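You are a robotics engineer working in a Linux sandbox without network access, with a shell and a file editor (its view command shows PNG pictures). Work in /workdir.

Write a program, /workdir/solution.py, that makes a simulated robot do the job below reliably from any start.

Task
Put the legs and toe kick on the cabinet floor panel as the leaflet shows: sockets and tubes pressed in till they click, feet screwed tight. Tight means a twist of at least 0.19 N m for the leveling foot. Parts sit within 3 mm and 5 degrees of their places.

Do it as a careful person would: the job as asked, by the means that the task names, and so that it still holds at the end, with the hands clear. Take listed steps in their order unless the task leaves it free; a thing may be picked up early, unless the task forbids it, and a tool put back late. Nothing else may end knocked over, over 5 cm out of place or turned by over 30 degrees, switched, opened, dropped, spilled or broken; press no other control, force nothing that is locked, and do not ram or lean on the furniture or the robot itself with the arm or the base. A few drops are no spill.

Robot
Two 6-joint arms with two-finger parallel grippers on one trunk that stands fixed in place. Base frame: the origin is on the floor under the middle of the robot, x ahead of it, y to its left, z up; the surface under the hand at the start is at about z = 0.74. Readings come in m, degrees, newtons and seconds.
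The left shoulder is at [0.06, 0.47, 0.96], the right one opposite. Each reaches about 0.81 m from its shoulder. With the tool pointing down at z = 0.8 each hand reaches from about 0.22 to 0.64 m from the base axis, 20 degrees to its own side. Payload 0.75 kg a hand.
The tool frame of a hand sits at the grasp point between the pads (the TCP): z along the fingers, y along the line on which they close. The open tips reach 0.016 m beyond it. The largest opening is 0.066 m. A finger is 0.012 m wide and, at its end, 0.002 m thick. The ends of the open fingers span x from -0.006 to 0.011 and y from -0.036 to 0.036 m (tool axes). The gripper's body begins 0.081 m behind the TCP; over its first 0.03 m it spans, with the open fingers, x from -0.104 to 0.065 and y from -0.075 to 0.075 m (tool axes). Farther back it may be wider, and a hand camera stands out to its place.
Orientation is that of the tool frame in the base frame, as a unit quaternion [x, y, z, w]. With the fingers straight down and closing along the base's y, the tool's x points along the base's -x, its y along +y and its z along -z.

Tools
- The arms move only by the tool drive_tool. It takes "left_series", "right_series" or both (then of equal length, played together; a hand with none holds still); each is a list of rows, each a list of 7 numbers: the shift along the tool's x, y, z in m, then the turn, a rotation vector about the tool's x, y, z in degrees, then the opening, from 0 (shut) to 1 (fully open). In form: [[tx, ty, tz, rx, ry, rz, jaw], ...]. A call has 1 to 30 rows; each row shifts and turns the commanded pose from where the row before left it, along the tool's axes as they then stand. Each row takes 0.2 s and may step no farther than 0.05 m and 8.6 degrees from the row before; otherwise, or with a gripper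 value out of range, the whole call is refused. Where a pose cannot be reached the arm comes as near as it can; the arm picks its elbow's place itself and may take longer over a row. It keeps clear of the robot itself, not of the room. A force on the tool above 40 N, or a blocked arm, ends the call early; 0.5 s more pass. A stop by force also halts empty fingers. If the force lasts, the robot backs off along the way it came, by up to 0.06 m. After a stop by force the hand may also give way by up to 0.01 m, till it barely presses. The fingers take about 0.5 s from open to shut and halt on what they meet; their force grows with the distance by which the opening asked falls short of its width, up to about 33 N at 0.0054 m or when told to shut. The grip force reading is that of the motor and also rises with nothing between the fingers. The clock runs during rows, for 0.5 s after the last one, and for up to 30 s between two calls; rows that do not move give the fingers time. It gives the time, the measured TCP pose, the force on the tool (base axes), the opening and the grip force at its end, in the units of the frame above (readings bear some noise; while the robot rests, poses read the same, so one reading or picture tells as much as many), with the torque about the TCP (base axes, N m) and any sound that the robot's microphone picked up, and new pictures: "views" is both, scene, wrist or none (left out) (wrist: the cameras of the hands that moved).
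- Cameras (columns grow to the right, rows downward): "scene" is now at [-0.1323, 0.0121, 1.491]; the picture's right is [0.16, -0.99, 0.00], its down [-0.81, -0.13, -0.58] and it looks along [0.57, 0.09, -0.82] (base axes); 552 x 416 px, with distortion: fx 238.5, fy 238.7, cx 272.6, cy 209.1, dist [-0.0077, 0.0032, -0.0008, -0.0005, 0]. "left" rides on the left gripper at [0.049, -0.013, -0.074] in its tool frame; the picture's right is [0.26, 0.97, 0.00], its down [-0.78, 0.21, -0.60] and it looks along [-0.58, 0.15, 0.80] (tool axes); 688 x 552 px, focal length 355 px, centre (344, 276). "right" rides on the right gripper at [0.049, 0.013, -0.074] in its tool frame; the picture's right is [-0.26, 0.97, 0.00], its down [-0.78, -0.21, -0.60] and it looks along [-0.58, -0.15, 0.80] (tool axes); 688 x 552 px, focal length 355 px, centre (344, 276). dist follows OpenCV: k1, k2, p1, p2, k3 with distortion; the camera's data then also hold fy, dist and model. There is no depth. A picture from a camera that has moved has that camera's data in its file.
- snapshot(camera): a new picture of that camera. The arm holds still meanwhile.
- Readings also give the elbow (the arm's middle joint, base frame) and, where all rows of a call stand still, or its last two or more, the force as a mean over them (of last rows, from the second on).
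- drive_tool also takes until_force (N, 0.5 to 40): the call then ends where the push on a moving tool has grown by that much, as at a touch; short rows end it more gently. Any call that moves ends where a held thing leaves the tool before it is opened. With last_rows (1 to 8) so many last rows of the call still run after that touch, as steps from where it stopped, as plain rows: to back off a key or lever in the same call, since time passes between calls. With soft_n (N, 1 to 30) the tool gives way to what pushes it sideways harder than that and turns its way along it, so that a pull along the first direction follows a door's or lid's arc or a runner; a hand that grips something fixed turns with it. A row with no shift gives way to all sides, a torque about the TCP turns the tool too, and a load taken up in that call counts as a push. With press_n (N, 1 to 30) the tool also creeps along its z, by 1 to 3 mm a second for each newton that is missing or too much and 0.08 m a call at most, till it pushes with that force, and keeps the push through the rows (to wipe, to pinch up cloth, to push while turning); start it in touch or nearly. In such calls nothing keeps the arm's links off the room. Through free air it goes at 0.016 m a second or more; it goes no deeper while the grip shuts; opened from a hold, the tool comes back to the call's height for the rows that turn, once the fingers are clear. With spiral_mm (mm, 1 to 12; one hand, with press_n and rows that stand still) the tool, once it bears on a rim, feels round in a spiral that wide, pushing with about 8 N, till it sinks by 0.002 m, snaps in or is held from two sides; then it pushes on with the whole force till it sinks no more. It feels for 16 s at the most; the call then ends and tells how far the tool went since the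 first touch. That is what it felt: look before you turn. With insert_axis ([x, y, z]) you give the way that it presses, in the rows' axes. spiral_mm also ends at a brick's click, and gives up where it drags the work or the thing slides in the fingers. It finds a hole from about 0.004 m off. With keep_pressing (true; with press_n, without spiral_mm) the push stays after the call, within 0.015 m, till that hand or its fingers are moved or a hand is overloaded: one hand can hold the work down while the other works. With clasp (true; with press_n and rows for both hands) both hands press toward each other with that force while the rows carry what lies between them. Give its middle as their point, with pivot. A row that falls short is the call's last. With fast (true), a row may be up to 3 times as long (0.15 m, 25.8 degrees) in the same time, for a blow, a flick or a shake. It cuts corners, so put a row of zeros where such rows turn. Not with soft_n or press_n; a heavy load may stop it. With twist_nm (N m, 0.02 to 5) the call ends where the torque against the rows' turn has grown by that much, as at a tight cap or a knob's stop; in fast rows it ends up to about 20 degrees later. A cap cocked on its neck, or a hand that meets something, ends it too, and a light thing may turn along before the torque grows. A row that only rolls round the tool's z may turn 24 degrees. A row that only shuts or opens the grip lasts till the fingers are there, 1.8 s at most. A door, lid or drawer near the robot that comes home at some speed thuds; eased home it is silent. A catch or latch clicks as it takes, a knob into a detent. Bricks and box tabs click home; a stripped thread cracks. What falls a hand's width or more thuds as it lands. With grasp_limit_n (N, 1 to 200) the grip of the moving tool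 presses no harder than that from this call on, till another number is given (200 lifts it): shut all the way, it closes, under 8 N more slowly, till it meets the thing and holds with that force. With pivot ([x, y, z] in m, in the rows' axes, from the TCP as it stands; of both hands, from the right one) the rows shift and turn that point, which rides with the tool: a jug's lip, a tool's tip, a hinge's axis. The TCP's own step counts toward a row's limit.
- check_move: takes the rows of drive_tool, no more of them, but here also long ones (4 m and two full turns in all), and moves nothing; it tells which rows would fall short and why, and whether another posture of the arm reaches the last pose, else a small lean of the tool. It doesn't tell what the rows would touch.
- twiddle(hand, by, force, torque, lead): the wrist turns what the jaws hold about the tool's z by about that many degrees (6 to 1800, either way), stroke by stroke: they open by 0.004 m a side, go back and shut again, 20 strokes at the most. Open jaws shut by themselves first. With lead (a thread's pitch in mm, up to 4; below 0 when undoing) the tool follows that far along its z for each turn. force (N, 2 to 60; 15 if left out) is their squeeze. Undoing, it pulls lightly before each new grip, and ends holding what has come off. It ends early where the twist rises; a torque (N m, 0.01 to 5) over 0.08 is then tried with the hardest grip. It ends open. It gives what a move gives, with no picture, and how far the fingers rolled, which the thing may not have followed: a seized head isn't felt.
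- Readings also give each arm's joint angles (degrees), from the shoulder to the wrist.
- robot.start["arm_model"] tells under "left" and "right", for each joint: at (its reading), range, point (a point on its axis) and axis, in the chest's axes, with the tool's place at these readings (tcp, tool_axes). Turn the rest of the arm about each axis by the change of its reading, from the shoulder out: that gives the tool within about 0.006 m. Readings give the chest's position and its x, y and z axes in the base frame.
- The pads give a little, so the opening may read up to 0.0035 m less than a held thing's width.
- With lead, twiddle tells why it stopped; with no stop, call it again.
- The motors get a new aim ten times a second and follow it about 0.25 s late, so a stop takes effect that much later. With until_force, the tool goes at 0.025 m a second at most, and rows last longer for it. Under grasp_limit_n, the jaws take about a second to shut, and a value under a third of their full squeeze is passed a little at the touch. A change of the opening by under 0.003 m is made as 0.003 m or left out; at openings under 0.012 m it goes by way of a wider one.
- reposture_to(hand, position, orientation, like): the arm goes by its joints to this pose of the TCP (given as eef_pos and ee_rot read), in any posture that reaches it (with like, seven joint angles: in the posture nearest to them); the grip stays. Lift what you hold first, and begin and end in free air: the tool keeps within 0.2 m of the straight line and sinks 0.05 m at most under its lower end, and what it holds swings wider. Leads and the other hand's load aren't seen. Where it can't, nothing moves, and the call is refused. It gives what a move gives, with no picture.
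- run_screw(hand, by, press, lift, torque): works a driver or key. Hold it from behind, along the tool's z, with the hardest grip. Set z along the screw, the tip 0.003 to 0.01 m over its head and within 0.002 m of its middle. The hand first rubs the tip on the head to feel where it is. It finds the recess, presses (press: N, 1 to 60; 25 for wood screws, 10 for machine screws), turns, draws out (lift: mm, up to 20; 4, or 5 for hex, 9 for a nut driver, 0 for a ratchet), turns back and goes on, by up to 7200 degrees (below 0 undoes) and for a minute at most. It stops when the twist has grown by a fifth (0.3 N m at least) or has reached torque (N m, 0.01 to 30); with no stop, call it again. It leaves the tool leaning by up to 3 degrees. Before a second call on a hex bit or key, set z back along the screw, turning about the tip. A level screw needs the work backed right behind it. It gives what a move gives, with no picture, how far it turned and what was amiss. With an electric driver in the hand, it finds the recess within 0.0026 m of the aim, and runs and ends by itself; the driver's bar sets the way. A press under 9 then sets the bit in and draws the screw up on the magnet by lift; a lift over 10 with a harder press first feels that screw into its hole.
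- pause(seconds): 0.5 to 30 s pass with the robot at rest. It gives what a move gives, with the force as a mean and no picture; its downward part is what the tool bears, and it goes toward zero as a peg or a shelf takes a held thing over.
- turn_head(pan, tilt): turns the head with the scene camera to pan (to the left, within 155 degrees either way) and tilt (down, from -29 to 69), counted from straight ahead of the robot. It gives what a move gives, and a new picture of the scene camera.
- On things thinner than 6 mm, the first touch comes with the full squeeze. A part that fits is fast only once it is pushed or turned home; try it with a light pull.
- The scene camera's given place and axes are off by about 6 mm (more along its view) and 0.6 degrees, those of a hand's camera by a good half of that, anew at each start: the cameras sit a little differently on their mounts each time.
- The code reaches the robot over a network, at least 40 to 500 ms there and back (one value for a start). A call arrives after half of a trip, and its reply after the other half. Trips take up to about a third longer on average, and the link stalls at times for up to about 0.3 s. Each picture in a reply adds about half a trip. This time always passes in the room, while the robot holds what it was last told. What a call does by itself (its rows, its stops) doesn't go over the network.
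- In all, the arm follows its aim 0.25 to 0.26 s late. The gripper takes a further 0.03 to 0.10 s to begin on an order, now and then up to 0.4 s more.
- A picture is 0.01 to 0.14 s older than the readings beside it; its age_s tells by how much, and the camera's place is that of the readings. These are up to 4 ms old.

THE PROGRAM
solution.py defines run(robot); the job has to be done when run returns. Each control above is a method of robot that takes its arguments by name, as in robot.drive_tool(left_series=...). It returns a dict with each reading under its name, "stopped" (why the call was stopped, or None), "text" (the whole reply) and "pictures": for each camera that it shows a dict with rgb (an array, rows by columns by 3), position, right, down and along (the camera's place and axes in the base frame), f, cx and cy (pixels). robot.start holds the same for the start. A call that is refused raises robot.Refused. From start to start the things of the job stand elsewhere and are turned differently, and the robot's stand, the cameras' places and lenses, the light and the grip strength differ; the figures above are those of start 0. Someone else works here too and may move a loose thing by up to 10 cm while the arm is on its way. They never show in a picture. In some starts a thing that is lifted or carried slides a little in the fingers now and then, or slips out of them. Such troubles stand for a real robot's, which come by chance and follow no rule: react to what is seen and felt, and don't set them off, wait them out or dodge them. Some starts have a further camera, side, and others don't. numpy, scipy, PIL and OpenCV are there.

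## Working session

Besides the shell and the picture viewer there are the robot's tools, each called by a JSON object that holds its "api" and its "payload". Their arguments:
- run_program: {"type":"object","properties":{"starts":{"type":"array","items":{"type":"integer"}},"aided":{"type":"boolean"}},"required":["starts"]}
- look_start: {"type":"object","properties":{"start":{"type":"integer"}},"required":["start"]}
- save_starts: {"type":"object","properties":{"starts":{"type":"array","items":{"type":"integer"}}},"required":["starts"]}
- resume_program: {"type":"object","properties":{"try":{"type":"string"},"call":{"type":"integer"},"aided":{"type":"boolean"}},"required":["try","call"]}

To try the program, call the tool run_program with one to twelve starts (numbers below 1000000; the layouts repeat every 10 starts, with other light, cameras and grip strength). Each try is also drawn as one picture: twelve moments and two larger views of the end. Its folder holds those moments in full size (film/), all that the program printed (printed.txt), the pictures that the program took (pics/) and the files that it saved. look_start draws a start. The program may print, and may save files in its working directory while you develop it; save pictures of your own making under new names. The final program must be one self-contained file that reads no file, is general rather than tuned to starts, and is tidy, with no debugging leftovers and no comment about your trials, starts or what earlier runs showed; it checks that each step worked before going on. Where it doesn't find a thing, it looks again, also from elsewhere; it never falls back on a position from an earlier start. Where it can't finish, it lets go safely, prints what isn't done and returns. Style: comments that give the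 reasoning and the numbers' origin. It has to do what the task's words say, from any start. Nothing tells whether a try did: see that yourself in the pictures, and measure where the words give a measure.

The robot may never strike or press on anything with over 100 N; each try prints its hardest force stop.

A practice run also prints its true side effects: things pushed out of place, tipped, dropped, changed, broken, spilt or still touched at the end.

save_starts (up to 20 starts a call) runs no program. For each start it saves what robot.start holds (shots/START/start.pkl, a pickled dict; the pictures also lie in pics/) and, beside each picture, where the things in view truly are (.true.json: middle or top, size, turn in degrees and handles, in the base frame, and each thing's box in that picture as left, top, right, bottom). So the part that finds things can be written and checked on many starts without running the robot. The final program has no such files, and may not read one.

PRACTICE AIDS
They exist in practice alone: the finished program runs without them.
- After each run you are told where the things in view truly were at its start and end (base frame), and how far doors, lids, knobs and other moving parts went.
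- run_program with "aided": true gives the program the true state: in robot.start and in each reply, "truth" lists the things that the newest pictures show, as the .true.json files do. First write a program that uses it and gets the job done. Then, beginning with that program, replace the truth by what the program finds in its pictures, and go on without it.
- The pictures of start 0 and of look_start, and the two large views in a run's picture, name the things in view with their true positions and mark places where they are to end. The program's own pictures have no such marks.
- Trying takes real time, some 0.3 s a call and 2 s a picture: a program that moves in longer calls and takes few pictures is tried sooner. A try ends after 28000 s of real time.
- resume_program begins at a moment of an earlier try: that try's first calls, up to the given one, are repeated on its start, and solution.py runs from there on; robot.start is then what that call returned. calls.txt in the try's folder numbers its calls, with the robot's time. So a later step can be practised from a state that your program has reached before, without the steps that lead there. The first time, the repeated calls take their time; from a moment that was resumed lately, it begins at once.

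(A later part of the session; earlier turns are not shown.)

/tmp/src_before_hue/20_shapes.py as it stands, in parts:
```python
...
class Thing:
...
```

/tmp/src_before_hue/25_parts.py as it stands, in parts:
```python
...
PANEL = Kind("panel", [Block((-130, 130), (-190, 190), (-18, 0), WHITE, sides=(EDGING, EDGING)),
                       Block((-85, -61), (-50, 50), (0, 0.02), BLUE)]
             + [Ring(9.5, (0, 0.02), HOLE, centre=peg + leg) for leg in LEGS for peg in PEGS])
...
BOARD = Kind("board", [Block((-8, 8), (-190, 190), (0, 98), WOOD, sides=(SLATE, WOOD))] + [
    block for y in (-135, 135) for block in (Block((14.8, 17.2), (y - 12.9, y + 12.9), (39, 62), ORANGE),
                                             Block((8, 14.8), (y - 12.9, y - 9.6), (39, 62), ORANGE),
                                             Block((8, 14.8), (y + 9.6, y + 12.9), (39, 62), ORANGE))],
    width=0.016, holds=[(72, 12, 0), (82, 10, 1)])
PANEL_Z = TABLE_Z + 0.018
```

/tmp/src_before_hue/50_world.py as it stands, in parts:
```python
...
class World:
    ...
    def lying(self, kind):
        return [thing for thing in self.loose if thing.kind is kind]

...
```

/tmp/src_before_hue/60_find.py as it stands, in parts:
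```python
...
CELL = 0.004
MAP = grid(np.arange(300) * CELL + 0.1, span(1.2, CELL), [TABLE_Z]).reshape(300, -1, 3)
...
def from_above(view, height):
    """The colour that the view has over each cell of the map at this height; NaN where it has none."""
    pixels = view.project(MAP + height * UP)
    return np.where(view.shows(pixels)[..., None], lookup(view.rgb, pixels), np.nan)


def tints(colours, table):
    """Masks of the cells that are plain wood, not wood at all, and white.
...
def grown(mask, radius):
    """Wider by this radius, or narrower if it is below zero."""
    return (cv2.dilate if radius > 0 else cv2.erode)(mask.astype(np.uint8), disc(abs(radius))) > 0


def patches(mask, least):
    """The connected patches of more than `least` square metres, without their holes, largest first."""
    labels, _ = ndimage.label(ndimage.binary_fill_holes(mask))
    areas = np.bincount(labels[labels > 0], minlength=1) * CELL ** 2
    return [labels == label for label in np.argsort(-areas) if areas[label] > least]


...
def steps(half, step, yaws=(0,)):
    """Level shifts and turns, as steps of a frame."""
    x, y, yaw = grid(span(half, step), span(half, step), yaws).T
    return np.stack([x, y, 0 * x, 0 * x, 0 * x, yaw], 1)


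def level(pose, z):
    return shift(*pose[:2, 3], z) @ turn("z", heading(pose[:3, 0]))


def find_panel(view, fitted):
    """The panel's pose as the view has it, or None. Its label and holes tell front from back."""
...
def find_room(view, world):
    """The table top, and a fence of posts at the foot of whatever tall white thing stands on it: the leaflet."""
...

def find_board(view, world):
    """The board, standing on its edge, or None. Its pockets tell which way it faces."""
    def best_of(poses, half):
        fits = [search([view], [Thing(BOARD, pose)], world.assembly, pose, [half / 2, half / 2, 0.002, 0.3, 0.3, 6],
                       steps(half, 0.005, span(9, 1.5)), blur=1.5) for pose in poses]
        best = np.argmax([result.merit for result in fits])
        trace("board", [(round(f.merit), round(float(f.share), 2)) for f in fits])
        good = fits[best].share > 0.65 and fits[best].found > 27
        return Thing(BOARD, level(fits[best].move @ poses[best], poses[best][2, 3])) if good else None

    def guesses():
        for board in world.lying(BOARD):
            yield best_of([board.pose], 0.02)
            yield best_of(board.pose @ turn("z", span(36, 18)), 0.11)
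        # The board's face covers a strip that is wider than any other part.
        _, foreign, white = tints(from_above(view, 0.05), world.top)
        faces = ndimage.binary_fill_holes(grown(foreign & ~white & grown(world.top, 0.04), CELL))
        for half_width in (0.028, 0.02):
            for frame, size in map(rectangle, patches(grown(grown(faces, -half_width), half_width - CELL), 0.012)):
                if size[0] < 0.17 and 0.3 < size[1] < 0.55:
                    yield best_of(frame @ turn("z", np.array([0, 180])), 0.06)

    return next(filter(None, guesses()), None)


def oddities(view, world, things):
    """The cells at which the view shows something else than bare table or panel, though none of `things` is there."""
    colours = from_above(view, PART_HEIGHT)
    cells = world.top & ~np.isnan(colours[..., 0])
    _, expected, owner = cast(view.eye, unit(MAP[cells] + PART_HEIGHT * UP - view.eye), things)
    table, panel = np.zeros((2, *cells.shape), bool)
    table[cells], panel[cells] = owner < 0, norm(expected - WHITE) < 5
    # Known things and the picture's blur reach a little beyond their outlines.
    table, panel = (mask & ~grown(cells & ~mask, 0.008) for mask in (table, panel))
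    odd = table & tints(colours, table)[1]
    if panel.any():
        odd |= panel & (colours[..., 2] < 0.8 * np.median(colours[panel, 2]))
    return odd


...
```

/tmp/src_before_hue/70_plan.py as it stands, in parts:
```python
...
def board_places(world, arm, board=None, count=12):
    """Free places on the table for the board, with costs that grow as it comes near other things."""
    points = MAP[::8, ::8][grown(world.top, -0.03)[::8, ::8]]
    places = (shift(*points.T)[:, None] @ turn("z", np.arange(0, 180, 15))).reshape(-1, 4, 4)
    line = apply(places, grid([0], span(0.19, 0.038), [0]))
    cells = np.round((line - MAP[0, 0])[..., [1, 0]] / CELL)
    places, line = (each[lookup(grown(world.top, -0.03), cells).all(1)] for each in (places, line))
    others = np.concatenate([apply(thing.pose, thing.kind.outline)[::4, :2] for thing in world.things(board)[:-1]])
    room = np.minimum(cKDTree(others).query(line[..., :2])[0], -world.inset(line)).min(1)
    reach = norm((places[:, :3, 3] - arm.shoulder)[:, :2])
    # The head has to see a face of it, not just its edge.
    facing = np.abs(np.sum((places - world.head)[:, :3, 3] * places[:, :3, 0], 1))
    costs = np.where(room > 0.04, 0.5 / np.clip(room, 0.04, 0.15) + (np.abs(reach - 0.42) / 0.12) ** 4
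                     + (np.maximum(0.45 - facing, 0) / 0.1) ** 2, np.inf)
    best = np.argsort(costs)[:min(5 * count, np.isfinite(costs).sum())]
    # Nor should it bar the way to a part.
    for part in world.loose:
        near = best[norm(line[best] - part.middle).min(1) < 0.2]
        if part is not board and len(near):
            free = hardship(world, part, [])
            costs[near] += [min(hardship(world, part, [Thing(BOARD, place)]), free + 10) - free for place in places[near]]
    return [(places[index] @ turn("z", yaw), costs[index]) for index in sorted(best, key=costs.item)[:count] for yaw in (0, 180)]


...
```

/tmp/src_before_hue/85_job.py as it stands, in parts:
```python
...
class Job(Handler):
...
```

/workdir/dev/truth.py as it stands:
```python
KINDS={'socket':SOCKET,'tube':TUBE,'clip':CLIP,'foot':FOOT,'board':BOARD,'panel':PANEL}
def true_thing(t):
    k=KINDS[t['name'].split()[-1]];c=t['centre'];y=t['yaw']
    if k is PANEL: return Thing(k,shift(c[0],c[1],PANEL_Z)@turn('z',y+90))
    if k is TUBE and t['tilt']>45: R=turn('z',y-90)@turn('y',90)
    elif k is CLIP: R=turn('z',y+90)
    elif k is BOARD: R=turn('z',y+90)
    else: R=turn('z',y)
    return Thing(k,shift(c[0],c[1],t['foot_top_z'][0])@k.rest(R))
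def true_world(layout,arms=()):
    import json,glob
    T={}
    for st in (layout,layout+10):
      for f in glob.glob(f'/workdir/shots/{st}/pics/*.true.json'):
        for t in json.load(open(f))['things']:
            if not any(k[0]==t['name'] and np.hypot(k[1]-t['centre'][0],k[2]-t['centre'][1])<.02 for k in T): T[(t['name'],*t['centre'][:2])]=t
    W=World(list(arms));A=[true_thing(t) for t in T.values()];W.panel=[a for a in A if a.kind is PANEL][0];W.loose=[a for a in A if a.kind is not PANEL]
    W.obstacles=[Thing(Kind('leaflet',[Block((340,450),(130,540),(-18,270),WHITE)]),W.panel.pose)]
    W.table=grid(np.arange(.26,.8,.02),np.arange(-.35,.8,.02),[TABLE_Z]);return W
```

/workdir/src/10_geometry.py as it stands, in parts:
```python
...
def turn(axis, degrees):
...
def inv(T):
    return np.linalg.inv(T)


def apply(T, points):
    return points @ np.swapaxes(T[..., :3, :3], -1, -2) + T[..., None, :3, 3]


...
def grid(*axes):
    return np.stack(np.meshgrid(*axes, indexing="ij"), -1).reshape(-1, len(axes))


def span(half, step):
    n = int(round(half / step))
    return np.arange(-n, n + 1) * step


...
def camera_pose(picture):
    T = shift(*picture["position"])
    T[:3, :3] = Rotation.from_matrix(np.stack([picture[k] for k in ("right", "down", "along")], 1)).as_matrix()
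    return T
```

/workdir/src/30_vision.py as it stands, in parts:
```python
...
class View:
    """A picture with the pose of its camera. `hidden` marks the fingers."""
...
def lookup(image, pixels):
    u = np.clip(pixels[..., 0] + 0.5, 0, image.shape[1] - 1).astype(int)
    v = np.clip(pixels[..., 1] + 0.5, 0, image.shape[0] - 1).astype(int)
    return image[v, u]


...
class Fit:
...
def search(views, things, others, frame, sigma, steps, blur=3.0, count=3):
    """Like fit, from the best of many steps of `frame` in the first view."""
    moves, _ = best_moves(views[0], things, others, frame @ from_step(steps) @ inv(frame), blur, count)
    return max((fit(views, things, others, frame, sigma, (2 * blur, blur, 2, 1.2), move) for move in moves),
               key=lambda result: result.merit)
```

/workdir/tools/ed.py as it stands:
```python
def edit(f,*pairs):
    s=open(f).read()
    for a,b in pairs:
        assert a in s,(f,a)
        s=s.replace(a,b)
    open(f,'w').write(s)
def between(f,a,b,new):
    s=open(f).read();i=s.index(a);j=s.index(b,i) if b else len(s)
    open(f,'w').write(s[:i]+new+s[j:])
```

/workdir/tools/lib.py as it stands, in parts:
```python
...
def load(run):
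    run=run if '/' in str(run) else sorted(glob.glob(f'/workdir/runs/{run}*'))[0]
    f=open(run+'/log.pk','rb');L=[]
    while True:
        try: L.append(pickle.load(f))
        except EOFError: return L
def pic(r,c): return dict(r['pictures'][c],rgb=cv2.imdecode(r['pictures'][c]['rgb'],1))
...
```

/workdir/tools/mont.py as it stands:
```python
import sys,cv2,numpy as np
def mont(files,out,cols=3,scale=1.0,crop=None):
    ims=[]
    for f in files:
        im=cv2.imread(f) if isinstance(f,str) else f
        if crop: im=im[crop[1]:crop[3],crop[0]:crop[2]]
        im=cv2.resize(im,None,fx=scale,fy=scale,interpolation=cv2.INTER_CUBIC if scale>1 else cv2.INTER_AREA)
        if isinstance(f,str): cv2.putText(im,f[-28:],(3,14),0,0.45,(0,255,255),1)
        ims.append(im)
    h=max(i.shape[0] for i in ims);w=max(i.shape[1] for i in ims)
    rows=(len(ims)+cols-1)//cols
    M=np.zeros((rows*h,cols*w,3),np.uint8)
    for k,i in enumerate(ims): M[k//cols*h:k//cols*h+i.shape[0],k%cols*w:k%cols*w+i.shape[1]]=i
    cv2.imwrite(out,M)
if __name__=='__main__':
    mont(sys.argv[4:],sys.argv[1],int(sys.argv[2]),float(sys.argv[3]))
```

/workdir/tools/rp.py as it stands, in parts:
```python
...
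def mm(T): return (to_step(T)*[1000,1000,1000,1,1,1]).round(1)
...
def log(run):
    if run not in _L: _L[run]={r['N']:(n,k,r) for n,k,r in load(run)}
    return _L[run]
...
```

```bash
cd /workdir && sed -n 291,560p src/85_job.py
```

```text
            else:
                tight = self.tighten(arm, poses)
            reached = max(np.abs(arm.joints(poses) - arm.q).sum(1).argmin(), 1)
            trace("stroke", round(seen * 1000, 1), 5 if quick else 18, reached, len(poses), self.link.readings[arm.side + "_wrist_torque"][2], arm.force, mm(inv(at(poses[reached])) @ at(arm.here))[:3], round(counted * 1000, 1))
            arm.push(0 * UP, rest=0)
            arm.grip(OPEN, rest=1, grasp_limit_n=FULL_GRIP)
            check(self.twist(arm, poses[reached::-1]))
            if self.sight_part(arm.look(), foot) is None:
                raise Trouble("the foot can't be made out")
            if tight or norm((foot.pose - seat.pose)[:2, 3]) > 0.003:
                break
            before, seen = seen, foot.pose[2, 3] - HOME[FOOT]
            counted = min(counted - reached * STEP_LEAD, seen)
            stroke = shift(z=seen - before) @ stroke
            miss = (arm.here - stroke[0])[:3, 3]
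            if norm(miss[:2]) > 0.002 or abs(miss[2]) > 0.005:
                check(arm.descend(stroke[0]))
        check(arm.slide(arm.here @ shift(z=-0.045), 0.02))
        return tight

    def stand_up(self, foot, seat):
        """Take a leg that has been levered half out of its holes by the foot, and tip it back."""
        world = self.world
        holds = grasp(AZIMUTHS[:, None], span(30, 10), 0.027, 0.012).reshape(-1, 4, 4)
        arm, hold = self.easiest(world.panel.pose @ foot.pose, holds, OPEN, world.things())
        arm.opening = OPEN
        self.travel(arm, arm.joints(world.panel.pose @ foot.pose @ hold @ shift(z=-BACK_OFF)))
        pose = self.sight_part(arm.look(), foot)
        if pose is None:
            raise Trouble("the foot can't be made out")
        check(arm.slide(pose @ hold @ shift(z=-0.012), exact=True) or arm.settle(pose @ hold, 0.0015, 2))
        arm.grip(0, grasp_limit_n=12)
        rise = leanings((foot.pose @ shift(*FOOT.middle) - seat.pose)[:2, 3])[2]
        upright = shift(*seat.pose[:2, 3], foot.pose[2, 3] - rise)
        check(arm.slide(pose @ inv(foot.pose) @ upright @ hold, 0.004, exact=True) or arm.push(-10 * UP))
        foot.pose = upright
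        arm.push(0 * UP, rest=0)
        arm.grip(OPEN, grasp_limit_n=FULL_GRIP)
        check(arm.slide(arm.here @ shift(z=-BACK_OFF), 0.02))

    def take_back(self):
        """Count the part in work as loose again, to be taken out and fitted anew."""
        self.world.loose.append(self.world.fitted.pop().moved(self.world.panel.pose))

    def finish(self, seat, arm):
        """Drive the part in work home, and see that it is. Tells whether it is done."""
        kind, part = seat.kind, self.world.fitted[-1]
        if kind is BOARD:
            return self.check_board(seat)
        off = self.examine(seat, arm)
        astray = norm(off[:2]) > 0.004 or off[3] > 6
        if not self.caught and (astray or (kind is CLIP and (abs(off[5]) > 4 or off[2] > 0.003))):
            self.take_back()
            return False
        if kind is FOOT:
            tight = not astray and self.screw(part, seat)
            if norm((part.pose - seat.pose)[:2, 3]) > 0.004:
                self.stand_up(part, seat)
            # The turning may have worked the leg up a little.
            return norm(self.examine(seat, self.poke(part))[:3]) < 0.003 and tight
        # A part that is right down after three of the hardest pushes has clicked unheard.
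        for _ in range(3 if kind is not CLIP else 0):
            if self.caught and off[2] < 0.003:
                break
            off = self.examine(seat, self.poke(part))
        return norm(off[:2]) < 0.003 and off[2] < 0.003

    # -- The toe kick

    def aim_clip(self, clip, seat):
        """Swing a clip's tongue to the front with one fingertip, as far as a hand can get at it.

        The hand comes to rest only roughly where it is sent, but the fingers go just where they are told."""
        world, tongue, gap, opening = self.world, shift(x=-0.036), 0.03, 0.056
        yaw, roll, flip, lean = grid(span(30, 15), [0, 12, 24, 36], [0, 180], span(50, 10)).T
        ways = turn("z", yaw) @ turn("x", -roll) @ shift(y=-gap / 2) @ grasp(flip, lean, 0, 0)
        side = 1
        for count in range(7):
            # The fingertip is to end at the tongue's edge, 8 mm under its top.
            mirror, edge = np.diag([1, side, 1, 1]), seat.pose @ tongue @ shift(y=side * 0.0074, z=0.024)
            holds = mirror @ ways @ mirror
            legs = [part for part in world.fitted if part is not clip]
            costs = np.where(hand_room(edge @ holds, gap, legs) > 0.003, (yaw / 20) ** 2 + (roll / 40) ** 2, np.inf)
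            try:
                arm, hold = self.easiest(world.panel.pose @ edge, holds, opening, world.things(), costs)
            except Trouble:
                return
            arm.opening = opening
            self.travel(arm, arm.joints(world.panel.pose @ edge @ hold @ shift(z=-BACK_OFF)))
            pose = self.sight_part(arm.look(), clip)
            if pose is None:
                raise Trouble(f"{describe(seat)} can't be made out")
            miss = (inv(seat.pose) @ clip.pose @ tongue)[1, 3]
            trace("clip miss", round(miss * 1000, 1), heading(clip.pose[:3, 0]).round(1), side, arm.side, mm(hold))
            if abs(miss) < 0.0009 + 0.0002 * count:
                return
            if miss * side < 0:
                side = -side
                continue
            edge = pose @ inv(clip.pose) @ edge
            check(arm.slide(edge @ hold @ shift(z=-0.018), exact=True) or arm.settle(edge @ hold, 0.002, 2))
            short = side * (inv(edge) @ arm.here @ inv(hold))[1, 3] / abs(hold[1, 1])
            # So light a limit makes the fingers shut slowly; a knock would send the clip spinning.
            arm.grip(gap - 2 * short, rest=4, grasp_limit_n=2)
            trace("nudged", arm.gap, round(gap - 2 * short, 4), mm(inv(edge @ hold) @ arm.here))
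            arm.grip(opening, grasp_limit_n=FULL_GRIP)
            check(arm.slide(edge @ hold @ shift(z=-BACK_OFF), 0.02))

    def hang(self, arm, seat):
        """Lower the board in front of the legs, move its pockets over the tongues, and let it down onto them."""
        world, aside = self.world, shift(x=-0.006)
        self.bring(arm, world.panel.pose @ seat.pose @ aside, ENTRY[BOARD] + HOVER[BOARD])
        for offset in (0, 0, 0.002, -0.002):
            check(arm.slide(shift(z=0.042) @ world.panel.pose @ seat.pose @ aside @ inv(arm.load.pose), exact=True))
            self.sight_assembly(arm.look(), world.panel.pose @ seat.pose)
            self.inspect(arm)
            goal = world.panel.pose @ seat.pose @ shift(y=offset)
            self.lower(arm, goal @ shift(0.0005, 0, ENTRY[BOARD]))
            for height in (0.016, 0.009, 0.003, -0.002):
                check(arm.slide(shift(z=height) @ goal @ inv(arm.load.pose), exact=True))
                trace("sunk", mm(inv(goal) @ arm.held.pose), arm.force)
                if arm.held.pose[2, 3] > goal[2, 3] + height + 0.007:
                    break
            else:
                arm.push(0 * UP)
                return
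            arm.push(0 * UP, rest=0)
            check(arm.slide(shift(z=goal[2, 3] + 0.042 - arm.held.pose[2, 3]) @ arm.here, rest=0))
        raise Trouble("the board's pockets do not take the tongues")

    def check_board(self, seat):
        """Tells whether the board hangs. Beside a tongue instead of on it, a pocket would hold it 8 mm off."""
        world = self.world
        for arm in self.arms:
            self.park(arm)
        self.take_back()
        board = world.loose[-1]
        pose = self.sight_board(board, board.pose, [0.005, 0.005, 0.001, 0.3, 0.3, 1], steps(0.012, 0.002, span(2, 1)))
        board.pose = level(pose, PANEL_Z)
        pockets = np.array([[0, -0.135, 0], [0, 0.135, 0]])
        misses = apply(inv(world.panel.pose @ seat.pose) @ board.pose, pockets) - pockets
        trace("board misses", (misses * 1000).round(1).ravel())
        if np.abs(misses).max() > 0.0035:
            return False
        world.fitted.append(world.loose.pop().moved(inv(world.panel.pose)))
        return True

    # -- Step by step

    def plan(self, parts, seat):
        world = self.world
        goal, rise = world.panel.pose @ seat.pose, ENTRY[seat.kind] - HOME[seat.kind] + HOVER[seat.kind]
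        if not parts:
            raise Trouble(f"no {seat.kind.name} is to be found")
        if seat.kind is BOARD:
            carry = plan_board(world, parts[0], goal)
        else:
            carry = plan_carry(world, parts, goal, rise)
        if carry is None:
            raise Trouble(f"no hand can bring {describe(seat)}")
        trace("==", describe(seat), carry.arm.side, round(carry.cost, 1), carry.final, carry.cant, "tilts",
              angle((carry.part.pose @ carry.hold)[:3, 2], -UP).round(), angle((carry.place @ carry.hold)[:3, 2], -UP).round())
        return carry

    def make_way(self, seat):
        """Move one thing that blocks a part, or fetch a part that the legs will block. Tells whether there was one.

        While the table is still full, only the way to the sockets is cleared."""
        world, order = self.world, [*KIT, BOARD]
        legs = [other.moved(world.panel.pose) for other in SEATS[self.done:] if other.kind in (TUBE, FOOT)]

        for part in world.lying(SOCKET) if seat.kind is SOCKET else [part for part in world.loose if part.kind in KIT]:
            # Parts of an earlier step will be gone by then.
            later = [other for other in world.loose if order.index(other.kind) > order.index(part.kind)]
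            bearable = hardship(world, part, []) + STOPOVER
            if hardship(world, part, later + legs * (part.kind is not SOCKET)) > bearable:
                costs = [hardship(world, part, [other]) for other in later]
                thing = later[np.argmax(costs)] if max(costs, default=0) > bearable - STOPOVER / 2 else part
                if thing.kind is BOARD:
                    carry = plan_board(world, thing)
                else:
                    goal = next(other for other in SEATS[self.done:] if other.kind is thing.kind).moved(world.panel.pose)
                    carry = plan_carry(world, [thing], goal.pose, HOVER[thing.kind], legs)
                if carry and thing not in self.cleared:
                    trace("== make way", thing.kind.name, carry.arm.side, round(carry.cost, 1), carry.cant, mm(carry.place))
                    self.take(carry)
                    self.set_down(carry.arm, carry.place)
                    self.cleared.append(world.loose[-1])
                    return True
        return False

    def advance(self, seat):
        """One more move toward this seat's part being done. Tells whether it is."""
        world, arm = self.world, None
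        if len(world.fitted) == self.done:
            if self.make_way(seat):
                return False
            # The clips turn freely, and may have crept round while the feet went on.
            for part, its_seat in zip(world.fitted, SEATS):
                if seat.kind is BOARD and part.kind is CLIP:
                    self.aim_clip(part, its_seat)
            carry = self.plan(world.lying(seat.kind), seat)
            self.threaded, self.link.heard = False, ""
            self.take(carry)
            if not carry.final:
                self.set_down(carry.arm, carry.place)
                return False
            self.install(carry, seat)
            arm = carry.arm
            checkpoint(self)
        return self.finish(seat, arm)

    def begin(self):
        world = self.world
        self.get_bearings()
        self.survey()
        # Parts are set down only among the places where things lay at first: that is table for sure.
        corners = np.concatenate([apply(thing.pose, thing.kind.corners) for thing in world.known()])
        seen = np.zeros(IN_REACH.shape, bool)
        seen[tuple(np.round((corners - MAP[0, 0])[:, :2] / CELL).astype(int).T)] = True
        world.table = MAP[::5, ::5][(grown(hull(seen), -0.02) & grown(world.top, -0.04))[::5, ::5]]

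    def work(self):
        """Seat by seat. After any trouble the hands are freed and everything is looked at anew."""
        moves, muddled = 0, False
        while self.done < len(SEATS) and moves < 20:
            seat, moves = SEATS[self.done], moves + 1
            try:
                if self.world.table is None:
                    self.begin()
                elif muddled:
                    for arm in self.arms:
                        self.clear_off(arm)
                    self.survey()
                muddled = False
                checkpoint(self)
                if self.advance(seat):
                    if seat.kind is not CLIP:
                        self.world.fitted[-1] = replace(seat)
                    self.done, moves = self.done + 1, 0
                    for arm in self.arms:
                        arm.shunned = []
                    trace("DONE", describe(seat))
            except self.errors as trouble:
                print(f"While fitting {describe(seat)}: {trouble}")
                trace("TROUBLE", trouble)
                for arm in self.arms:
                    arm.shunned.append(arm.q)
                muddled = True

    def leave(self):
        """Put down what is still held, and take the hands away."""
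        for arm in self.arms if self.world.table is not None else []:
            try:
                self.clear_off(arm)
                self.park(arm)
            except self.errors as trouble:
                print(f"While taking the {arm.side} hand away: {trouble}")
        left = [describe(seat) for seat in SEATS[self.done:]]
        print("Not done: " + ", ".join(left) if left else "The legs and the toe kick are on.")
```

```bash
cd /workdir && cat tools/rp.py tools/ed.py tools/o.sh tools/p3.py; ls tools; ls runs | tail -30; df -h /workdir | tail -1; nproc
```

```text
# replay helpers: J=state(run,call); v=view(J,n)
exec(open('/workdir/tools/lib.py').read())
exec(open('/workdir/dev/truth.py').read())
_w=open('/workdir/dev/wrap.py').read();exec(_w[_w.index('def _enc'):_w.index('def checkpoint')])
def mm(T): return (to_step(T)*[1000,1000,1000,1,1,1]).round(1)
_L={}
def log(run):
    if run not in _L: _L[run]={r['N']:(n,k,r) for n,k,r in load(run)}
    return _L[run]
class Fake:
    Refused=KeyError
    def __init__(s,run): s.L=log(run);s.start=s.L[min(s.L)][2];s.n=0
    def snapshot(s,camera): r=s.L[s.n][2];return dict(r,pictures={camera:pic(r,camera)})
def goto(J,n):
    R=J.link.robot;R.n=n
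    for k in sorted(R.L):
        if k<=n: J.link.readings.update({a:b for a,b in R.L[k][2].items() if a!='pictures'})
def state(run,n):
    d=sorted(glob.glob(f'/workdir/runs/{run}*'))[0];f=[x for x in sorted(glob.glob(d+'/state*.pk')) if int(x[-7:-3])<=n][-1]
    J=_dec(pickle.load(open(f,'rb')),Link(Fake(run)));J.world.arms=J.arms;J.errors=(Trouble,KeyError);goto(J,n)
    if not hasattr(J.world,'stand'): J.world.stand=World(J.arms).stand;J.world.head=J.head
    J.__dict__.setdefault('threaded',False)
    for a in J.arms: a.shunned=getattr(a,'shunned',[])
    return J
def view(J,n):
    goto(J,n);c=J.link.robot.L[n][1]['camera'];return J.arms[c=='right'].look()
def truths(run,n):
    t=log(run)[n][2].get('truth',[]);return t['things'] if isinstance(t,dict) else t
class Stop(BaseException): pass
class Tape(Fake):
    def __getattr__(s,name):
        def f(**k):
            if s.n+1 not in s.L or s.n>=s.until: raise Stop('end')
            nm,kk,r=s.L[s.n+1]
            if nm!=name or (name=='snapshot' and kk!=k): raise Stop(f'diverged at {s.n+1}: {nm} {name}')
            s.n+=1;return dict(r,pictures={c:pic(r,c) for c in r.get('pictures',{})})
        return f
    snapshot=property(lambda s:s.__getattr__('snapshot'))
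def replay(run,n,until=99999,before=None):
    """from the last checkpoint <= n, the present code runs on the logged replies; returns J and the locals of the frames at the trouble"""
    d=sorted(glob.glob(f'/workdir/runs/{run}*'))[0];n0=[int(x[-7:-3]) for x in sorted(glob.glob(d+'/state*.pk')) if int(x[-7:-3])<=n][-1]
    J=state(run,n0);R=Tape(run);R.n=n0;R.until=until;J.link.robot=R
    if before: before(J)
    try:
        while True:
            seat=SEATS[J.done]
            if J.advance(seat):
                if seat.kind is not CLIP: J.world.fitted[-1]=replace(seat)
                J.done+=1
    except (Trouble,Stop) as e:
        tb=e.__traceback__;F={}
        while tb: F[tb.tb_frame.f_code.co_name]=tb.tb_frame.f_locals;tb=tb.tb_next
        print('ended at',R.n,repr(e),list(F)[1:]);return J,F
def checkpoint(J): pass
def edit(f,*pairs):
    s=open(f).read()
    for a,b in pairs:
        assert a in s,(f,a)
        s=s.replace(a,b)
    open(f,'w').write(s)
def between(f,a,b,new):
    s=open(f).read();i=s.index(a);j=s.index(b,i) if b else len(s)
    open(f,'w').write(s[:i]+new+s[j:])
#!/bin/bash
# compact log of run $1 from call $2 to $3
f=$(ls -d /workdir/runs/$1* | head -1)/out.txt
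grep -v -E "calib|misses|identify|ends|checkpoint" $f | awk -v a=${2:-0} -v b=${3:-99999} '{n=substr($1,2)+0; if ($1 !~ /^\[/ || (n>=a && n<=b)) print}' | sed -E 's/  +/ /g; s/\[ /[/g; s/ \]/]/g; s/ share / /; s/ None$//' | cut -c1-170 | uniq
exec(open('tools/st.py').read())
def trace(*w): print('   ',*w)
def job(lay):
    S=pickle.load(open(f'shots/{lay}/start.pkl','rb'));R=type('R',(),dict(start=S,Refused=KeyError))();J=Job(R);W=J.world=true_world(lay,J.arms)
    L=load(f'015_start{lay}');J.link.readings.update(L[-1][2]);p=pic(L[-1][2],'scene');v=View(p,camera_pose(p));T=find_panel(v,[]);v.pose=W.panel.pose@inv(T)@v.pose;find_room(v,W);W.head=v.pose
    corners = np.concatenate([apply(thing.pose, thing.kind.corners) for thing in W.known()]);seen = np.zeros(IN_REACH.shape, bool)
    seen[tuple(np.round((corners - MAP[0, 0])[:, :2] / CELL).astype(int).T)] = True
    W.table = MAP[::5, ::5][(grown(hull(seen), -0.02) & grown(W.top, -0.04))[::5, ::5]]
    def take(c): W.loose.remove(c.part);J.c=c;J.n+=1
    J.take=take;J.set_down=lambda a,p:W.loose.append(replace(J.c.part,pose=p));J.install=lambda c,s:W.fitted.append(replace(s));J.n=0
    def finish(s,a):
        if s.kind is FOOT: print('    strokes',[(len(t),angle(t[0,:3,2],-UP).round() if len(t) else 0) for t in [screw_stroke(W,a,W.panel.pose@s.pose) for a in J.arms]])
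        return True
    J.finish=finish;J.aim_clip=lambda *a:0;return J
def checkpoint(J): pass
if __name__=='__main__':
  for lay in map(int,sys.argv[1:]):
    t=time.time();J=job(lay);print('LAYOUT',lay)
    try:
        while J.done<15: J.done+=J.advance(SEATS[J.done])
    except Trouble as e: print('FAIL',e)
    print('carries',J.n,'%.0fs'%(time.time()-t))
aim.py
calib1.py
calib2.py
calib3.py
calib4.py
calib5.py
clipset.py
cliptest.py
dev.sh
ed.py
ex.sh
fric.py
jr.py
lay.py
lib.py
m.py
mont.py
o.sh
odd.py
p1.py
p2.py
p3.py
p4.py
play.py
play2.py
pushes.py
reg.py
rp.py
s1.py
s2.py
s3.py
s4.py
s5.py
s6.py
servo.py
slips.py
st.py
stiff.py
strokes.py
sub.sh
t1.py
t2.py
t3.py
t4.py
t5.py
t6.py
t7.py
t8.py
t9.py
015_start9
016_start5
017_start3
018_start3
019_start3
020_start3
021_start3
022_start10
022_start13
022_start16
023_start20
023_start21
023_start22
023_start23
023_start24
023_start25
023_start26
023_start27
023_start28
023_start29
024_start30
024_start31
024_start32
024_start33
024_start34
024_start35
024_start36
024_start37
024_start38
024_start39
/dev/vda        252G  6.6G   75G   9% /
2
```

```bash
cd /workdir && head -12 runs/024_start33/out.txt | cut -c1-200; for s in 30 31 32 34 35 36 37 38 39; do echo "$s: $(grep -E '\] board \[' runs/024_start$s/out.txt | sed 's/.*board//' | tr '\n' ' ' | cut -c1-200)"; done; cat tools/st.py tools/lib.py
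```

```text
[3 11s] panel [(41, 0.5), (271, 1.0)]
[3 11s] board [(21, 0.67), (17, 0.6)]
[5 16s] calib left share 1.00 n 476 [-1.6  6.5 13.2  1.3 -1.9  7.5] [-37.   5. 113.   1.  60.  -2.]
[5 16s] misses [0.1] [ 0.7 -0.4 -0.1 -2.7 -1.6 -5. ] [ 1.3965  0.4163 -2.3259]
[7 20s] calib left share 0.99 n 456 [-3.7  0.4 -0.1  0.1  0.3  0.1] [-40.  58.  31.  16. 121.  95.]
[7 20s] misses [0.2 0.1] [ 1.  -0.3 -0.1 -2.7 -1.7 -4.8] [ 2.8243  1.1389 -3.735 ]
[9 27s] calib left share 1.00 n 477 [ 1.6  2.6  0.9  0.3 -0.2  0.1] [ -42.   58.   32.    7.  111. -146.]
[9 27s] misses [0.7 0.7 0.9] [ 0.6 -0.2  0.  -2.5 -1.9 -5.2] [ 3.3445 -0.3023 -5.3193]
[11 32s] calib left share 1.00 n 623 [ 1.6 -1.   1.7  0.   0.1 -0. ] [ -9.  43.  68. -35. 103. -31.]
[11 32s] misses [1.5 0.8 1.7 0.8] [ 0.4 -0.2 -0.1 -2.8 -1.8 -5.4] [ 3.3861 -0.6694 -5.9045]
[13 37s] calib left share 1.00 n 419 [-0.9  0.4  0.2 -0.1  0.1  0. ] [ -9.  24.  94. -22.  71. 134.]
[13 37s] misses [1.5 0.7 2.1 0.8 0.8] [ 0.4 -0.1 -0.2 -2.8 -1.7 -5.4] [ 3.5853 -0.6315 -5.8212]
30:  [(9, 0.55), (6, 0.48)]  [(45, 0.85), (50, 0.95)]  [(50, 0.95)] 
31:  [(52, 0.88), (57, 1.0)]  [(56, 1.0)]  [(57, 1.0)] 
32:  [(61, 1.0), (52, 0.82)]  [(61, 1.0)]  [(61, 1.0)] 
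34:  [(65, 1.0), (55, 1.0)]  [(64, 0.99)] 
35:  [(30, 0.71), (35, 0.81)]  [(35, 0.81)]  [(36, 0.82)]  [(42, 0.87)]  [(43, 0.88)] 
36:  [(59, 1.0), (70, 1.0)]  [(70, 1.0)]  [(70, 1.0)] 
37:  [(53, 0.99), (47, 0.87)]  [(53, 0.99)]  [(53, 0.99)]  [(53, 1.0)]  [(50, 0.95)] 
38:  [(6, 0.49), (0, 0.41)]  [(47, 0.91), (51, 1.0)]  [(51, 1.0)]  [(37, 0.89)] 
39:  [(55, 0.91), (47, 0.78)]  [(55, 0.91)]  [(55, 0.91)]  [(47, 0.94)]  [(47, 0.94)]  [(46, 0.93)]  [(47, 0.94)] 
exec(open('tools/lib.py').read())
exec(open('dev/truth.py').read())
_w=open('dev/wrap.py').read();_N=[0];_JOB=[None]
import pickle as _pk,glob as _glob
exec(_w[_w.index('def mm('):_w.index('def save(')]);exec(_w[_w.index('def _enc('):_w.index('class _Logged')])
class _R: start={}
def state(run,call): return resumed(_R,run,call)
import glob,pickle,sys,time
sys.path.insert(0,'/workdir/tools')
for _f in sorted(glob.glob('/workdir/src/[0-8]*.py')): exec(compile(open(_f).read(),_f,'exec'))
from mont import mont
np.set_printoptions(precision=4,suppress=True,linewidth=200)
def draw(view,things,others=(),zoom=1,box=None,spacing=3):
    im=np.clip(view.rgb[...,::-1],0,255).astype(np.uint8).copy()
    im=(255*(im/255.)**.75).astype(np.uint8)
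    im[view.hidden]=im[view.hidden]*.8+[40,0,0]
    e=expected_edges(view,things,others,spacing) if things else None
    if box=='auto':
        u=view.project(e.points);c=(u.min(0)+u.max(0))/2;r=np.ptp(u,axis=0).max()/2+12;box=[int(max(0,c[0]-r)),int(max(0,c[1]-r)),int(c[0]+r),int(c[1]+r)];zoom=zoom/(2*r)
    box=box or [0,0,im.shape[1],im.shape[0]]
    im=cv2.resize(im[box[1]:box[3],box[0]:box[2]],None,fx=zoom,fy=zoom,interpolation=cv2.INTER_CUBIC)
    if e is not None:
      g=find_edges(view,e,1.2)
      for u,k in zip(view.project(e.points),g):
        cv2.circle(im,tuple(((u-box[:2]+.5)*zoom*16-8).astype(int)),16 if zoom>1.5 else 10,(0,255,0) if abs(k)<.8 else (0,0,255),-1,cv2.LINE_AA,4)
    return im
def dims(make,x0,obs,sigma,iters=6,free=None,scales=(3,2,1.5,1.2,1.2,1.2)):
    """obs: list of [views, pose, others]; fits dims x (mm) and the poses jointly"""
    x=np.array(x0,float);n=len(x)
    for it in range(iters):
        A=np.eye(n)*.05;b=np.zeros(n);sc=scales[min(it,len(scales)-1)];tot=[0,0];K=make(x);Ks=[make(x+np.eye(n)[k]*1e-3) for k in range(n)]
        for o in obs:
            th=Thing(K,o[1]);f=fit(o[0],[th],o[2],at(th.pose),sigma,(sc,));o[1]=f.move@o[1];th=Thing(K,o[1]);Js=[];gs=[];tot[0]+=f.found;tot[1]+=f.sought
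            for v in o[0]:
                e=expected_edges(v,[th],o[2]);g=find_edges(v,e,sc);ok=~np.isnan(g)
                if not ok.any(): continue
                eye=apply(inv(th.pose),v.eye[None])[0];step=3*norm(th.middle-v.eye)/v.focal[0]
                allp=lambda K:apply(th.pose,np.concatenate([p for s in K.solids for p,a in s.edges(eye,step)]))
                P0=allp(K)
                from scipy.spatial import cKDTree
                idx=cKDTree(P0).query(e.points)[1];u=v.project(e.points);cols=[]
                for Kk in Ks:
                    P=allp(Kk);cols.append(np.sum((v.project(P[idx])-u)*e.normals,1)/1e-3 if len(P)==len(P0) else np.zeros(len(u)))
                for k in range(6):
                    d=np.eye(6)[k]*sigma[k]*1e-3;cols.append(np.sum((v.project(apply(at(th.pose)@from_step(d)@inv(at(th.pose)),e.points))-u)*e.normals,1)/1e-3)
                Js.append(np.stack(cols,1)[ok]);gs.append(g[ok])
            J=np.concatenate(Js);g=np.concatenate(gs);w=(1+(g/sc)**2)**-2
            H=J.T@(J*w[:,None]);H[n:,n:]+=np.eye(6);r=J.T@(g*w);S=H[:n,n:]@inv(H[n:,n:])
            A+=H[:n,:n]-S@H[n:,:n];b+=r[:n]-S@r[n:]
        x+=np.linalg.solve(A,b)
    print('dims',x.round(2),'sd',np.sqrt(np.diag(inv(A))).round(2),'share %.2f'%(tot[0]/tot[1]));return x
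def load(run):
    run=run if '/' in str(run) else sorted(glob.glob(f'/workdir/runs/{run}*'))[0]
    f=open(run+'/log.pk','rb');L=[]
    while True:
        try: L.append(pickle.load(f))
        except EOFError: return L
def pic(r,c): return dict(r['pictures'][c],rgb=cv2.imdecode(r['pictures'][c]['rgb'],1))
def scatter(x,y,title='',size=(480,360),line=False,im=None,lim=None,col=(200,0,0)):
    if im is None: im=np.full((size[1],size[0],3),255,np.uint8)
    x0,x1,y0,y1=lim or (np.nanmin(x),np.nanmax(x),np.nanmin(y),np.nanmax(y));p=lambda a,b:(int(20+(a-x0)/(x1-x0+1e-12)*(size[0]-40)),int(size[1]-20-(b-y0)/(y1-y0+1e-12)*(size[1]-50)))
    cv2.line(im,p(x0,0),p(x1,0),(200,)*3);cv2.line(im,p(0,y0),p(0,y1),(200,)*3)
    for a,b in zip(x,y):
        if np.isfinite(a+b): cv2.circle(im,p(a,b),2,col,-1)
    cv2.putText(im,f'{title} x {x0:.3g}..{x1:.3g} y {y0:.3g}..{y1:.3g}',(5,15),0,.5,0,1);return im
```

```bash
cd /workdir && cat > /tmp/e1.py <<'EOF'
exec(open('tools/ed.py').read())
between('src/60_find.py','def find_board(view, world):','def oddities(','''def covers(mask, points):
    """Whether points lie over a mask of the map."""
    return lookup(mask, np.round((points - MAP[0, 0])[..., [1, 0]] / CELL))


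def find_board(view, world):
    """The board, standing on its edge, or None. Its pockets tell which way it faces."""
    def guesses():
        """Sets of poses, and how far they may be off."""
        for known in world.lying(BOARD):
            yield [known.pose], 0.02
            yield known.pose @ turn("z", span(36, 18)), 0.11
        # The board's face covers a strip that is wider than any other part.
        _, foreign, white = tints(from_above(view, 0.05), world.top)
        faces = ndimage.binary_fill_holes(grown(foreign & ~white & grown(world.top, 0.04), CELL))
        for half_width in (0.028, 0.02):
            for frame, size in map(rectangle, patches(grown(grown(faces, -half_width), half_width - CELL), 0.012)):
                if size[0] < 0.17 and 0.3 < size[1] < 0.55:
                    yield frame @ turn("z", np.array([0, 180])), 0.06

    best, board = Fit(None, 0, 0, None), None
    for poses, half in guesses():
        for pose in poses:
            seen = search([view], [Thing(BOARD, pose)], world.assembly, pose, [half / 2, half / 2, 0.002, 0.3, 0.3, 6],
                          steps(half, 0.005, span(9, 1.5)), blur=1.5)
            pose = level(seen.move @ pose, pose[2, 3])
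            # The dark strip beyond the table's edge can look much like it.
            on_table = covers(grown(world.top, 0.008), apply(pose, grid([0], span(0.18, 0.03), [0]))).mean() > 0.7
            trace("board", round(seen.merit), round(float(seen.share), 2), on_table)
            if on_table and seen.share > 0.65 and seen.found > 27 and seen.merit > best.merit:
                best, board = seen, Thing(BOARD, pose)
        if best.share > 0.85:
            break
    return board


''')
edit('src/70_plan.py',('''    cells = np.round((line - MAP[0, 0])[..., [1, 0]] / CELL)
    places, line = (each[lookup(grown(world.top, -0.03), cells).all(1)] for each in (places, line))
''','''    on_table = covers(grown(world.top, -0.03), line).all(1)
    places, line = places[on_table], line[on_table]
'''))
EOF
python3 /tmp/e1.py && cat > tools/b1.py <<'EOF'
exec(open('tools/rp.py').read())
out=[]
def trace(*w):
    if w[0]=='board': out.append(w[1:])
def first(run):
    f=open(sorted(glob.glob(f'runs/{run}*'))[0]+'/log.pk','rb');return [pickle.load(f) for _ in range(4)]
for run in [f'023_start{s}' for s in range(20,30)]+[f'024_start{s}' for s in range(30,40)]:
    L=first(run);R=type('R',(),dict(start=L[0][2],Refused=KeyError))();J=Job(R);W=J.world;r=L[3][2]
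    p=pic(r,'scene');v=View(p,camera_pose(p));T=find_panel(v,[]);W.panel=Thing(PANEL,level(T,PANEL_Z));v.pose=W.head=W.panel.pose@inv(T)@v.pose;find_room(v,W)
    out.clear();t=time.time();b=find_board(v,W);T=r['truth'];T=T['things'] if isinstance(T,dict) else T
    tb=[true_thing(t) for t in T if 'board' in t['name']]
    print(run,mm(inv(tb[0].pose)@b.pose)[[0,1,5]] if b and tb else (b,tb),'%.1fs'%(time.time()-t),' '.join('%d/%.2f%s'%(a,s,'' if o else 'X') for a,s,o in out))
EOF
python3 tools/b1.py
```

```text
023_start20 [ 13.1 -14.5  -0.2] 0.8s 58/0.81 66/0.95
023_start21 [4.9 2.6 0. ] 1.0s 16/0.61X 12/0.54X 55/0.87 61/1.00
023_start22 [-0.2  4.4 -0. ] 0.8s 61/1.00 52/0.83
023_start23 [ 6.1 -0.5 -0.3] 0.5s 55/0.87 61/1.00
023_start24 [12.6  0.8  0.6] 0.5s 53/1.00 46/1.00
023_start25 [-1.9  0.3 -0.5] 0.7s 65/1.00 55/0.81
023_start26 [-6.5  1.7 -0.3] 0.7s 58/1.00 69/1.00
023_start27 [-8.   3.1 -0.4] 0.5s 51/0.81 61/0.99
023_start28 [ -1.2 -10.6  -0.6] 0.8s 65/1.00 58/0.84
023_start29 [ -7.3 -10.7  -0.7] 0.6s 46/0.74 53/0.87
024_start30 [-2.6  4.1  0.1] 1.0s 9/0.55X 6/0.48X 45/0.85 50/0.95
024_start31 [-2.9  5.1 -0.2] 0.5s 52/0.88 57/1.00
024_start32 [ 9.6  1.3 -0.6] 0.6s 61/1.00 52/0.82
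024_start33 [-6.2  5.8 -1. ] 0.8s 21/0.67X 17/0.60X 52/0.86 59/1.00
024_start34 [-8.4 -5.7  0.9] 0.5s 65/1.00 55/1.00
024_start35 [-0.5  4.9  0.1] 1.3s 30/0.71 35/0.81 30/0.71 35/0.81 -13/0.28X -8/0.32
024_start36 [-5.2  1.7 -0.4] 0.5s 59/1.00 70/1.00
024_start37 [ 3.2 -6.9 -0.1] 0.5s 53/0.99 47/0.87
024_start38 [ 3.  -4.2 -0.6] 0.8s 6/0.49X 0/0.41X 47/0.91 51/1.00
024_start39 [ -0.1 -13.6  -0.3] 0.6s 55/0.91 47/0.78
```

```bash
cd /workdir && grep -n TROUBLE runs/024_start3*/out.txt | cut -c1-210 | sed 's/runs.024_//'; echo; grep -h "held" runs/02[34]_start*/out.txt | awk '{for(i=1;i<=NF;i++) if($i=="share") print $(i-1), $(i+1), $(i+3)}' | sort | awk '{k=$1; n[k]++; s[k]=s[k]" "$2"/"$3; if(n[k]==12) print k, s[k]}'
```

```text
start31/out.txt:51:[57 149s] TROUBLE the socket is not where it was
start32/out.txt:69:[80 200s] TROUBLE the socket is not where it was
start33/out.txt:222:[273 548s] TROUBLE stopped in row 23 (left hand): the held thing left the tool; the commanded pose is now the measured one
start33/out.txt:237:[292 592s] TROUBLE the tube has slid too far in the fingers
start33/out.txt:238:[299 607s] TROUBLE stopped in row 22 (right hand): the force on the tool passed its limit at 40 N (the readings are from after the stop); the commanded pose is now the measured one
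start33/out.txt:272:[340 688s] TROUBLE the tube is not where it was
start33/out.txt:820:[1172 2013s] TROUBLE the board is not where it was
start33/out.txt:846:[1191 2049s] TROUBLE the board is not where it was
start33/out.txt:871:    trace("TROUBLE", trouble)
start33/out.txt:874:    if _TR[0]>=MAX_TROUBLE: raise RuntimeError('too many troubles')
start35/out.txt:84:[85 266s] TROUBLE the socket is not where it was
start35/out.txt:216:[249 587s] TROUBLE the tube can't be made out in the fingers
start35/out.txt:661:[963 1946s] TROUBLE out of reach
start36/out.txt:190:[228 511s] TROUBLE the tube has slid too far in the fingers
start37/out.txt:89:[101 242s] TROUBLE the socket is not where it was
start37/out.txt:420:[598 1199s] TROUBLE the panel is not where it was
start37/out.txt:826:[1212 2226s] TROUBLE stopped in row 5 (left hand): the force on the tool passed its limit at 40 N (the readings are from after the stop); the commanded pose is now the measured one
start38/out.txt:163:[195 373s] TROUBLE the tube lies the other way round
start39/out.txt:7:[8 22s] TROUBLE row 6 (row 6: the arm would meet the robot's body; short by 0.005 m and 4.0 degrees)
start39/out.txt:252:[315 620s] TROUBLE row 2 (row 2: joint 2 at its end (1 is at the shoulder); short by 0.005 m and 0.0 degrees)
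start39/out.txt:256:[321 631s] TROUBLE no hand can bring the tube at the front left
start39/out.txt:260:[324 636s] TROUBLE no hand can bring the tube at the front left
start39/out.txt:264:[327 640s] TROUBLE no hand can bring the tube at the front left
start39/out.txt:268:[330 645s] TROUBLE no hand can bring the tube at the front left
start39/out.txt:289:    trace("TROUBLE", trouble)
start39/out.txt:292:    if _TR[0]>=MAX_TROUBLE: raise RuntimeError('too many troubles')

board  0.53/23 0.55/23 0.64/37 0.74/25 0.74/49 0.74/54 0.75/27 0.76/66 0.77/42 0.77/61 0.79/67 0.79/68
clip  0.56/112 0.56/153 0.56/197 0.57/220 0.58/115 0.59/130 0.59/81 0.61/210 0.63/110 0.65/110 0.66/256 0.67/172
foot  0.73/306 0.75/325 0.75/340 0.76/303 0.77/276 0.77/297 0.77/337 0.78/280 0.78/321 0.78/368 0.79/294 0.79/306
socket  0.62/151 0.63/154 0.65/178 0.67/178 0.68/208 0.69/140 0.69/198 0.69/207 0.70/124 0.70/191 0.70/202 0.70/219
tube  0.44/79 0.45/77 0.55/67 0.57/123 0.58/76 0.62/90 0.67/119 0.68/108 0.68/95 0.69/106 0.69/66 0.69/99
```

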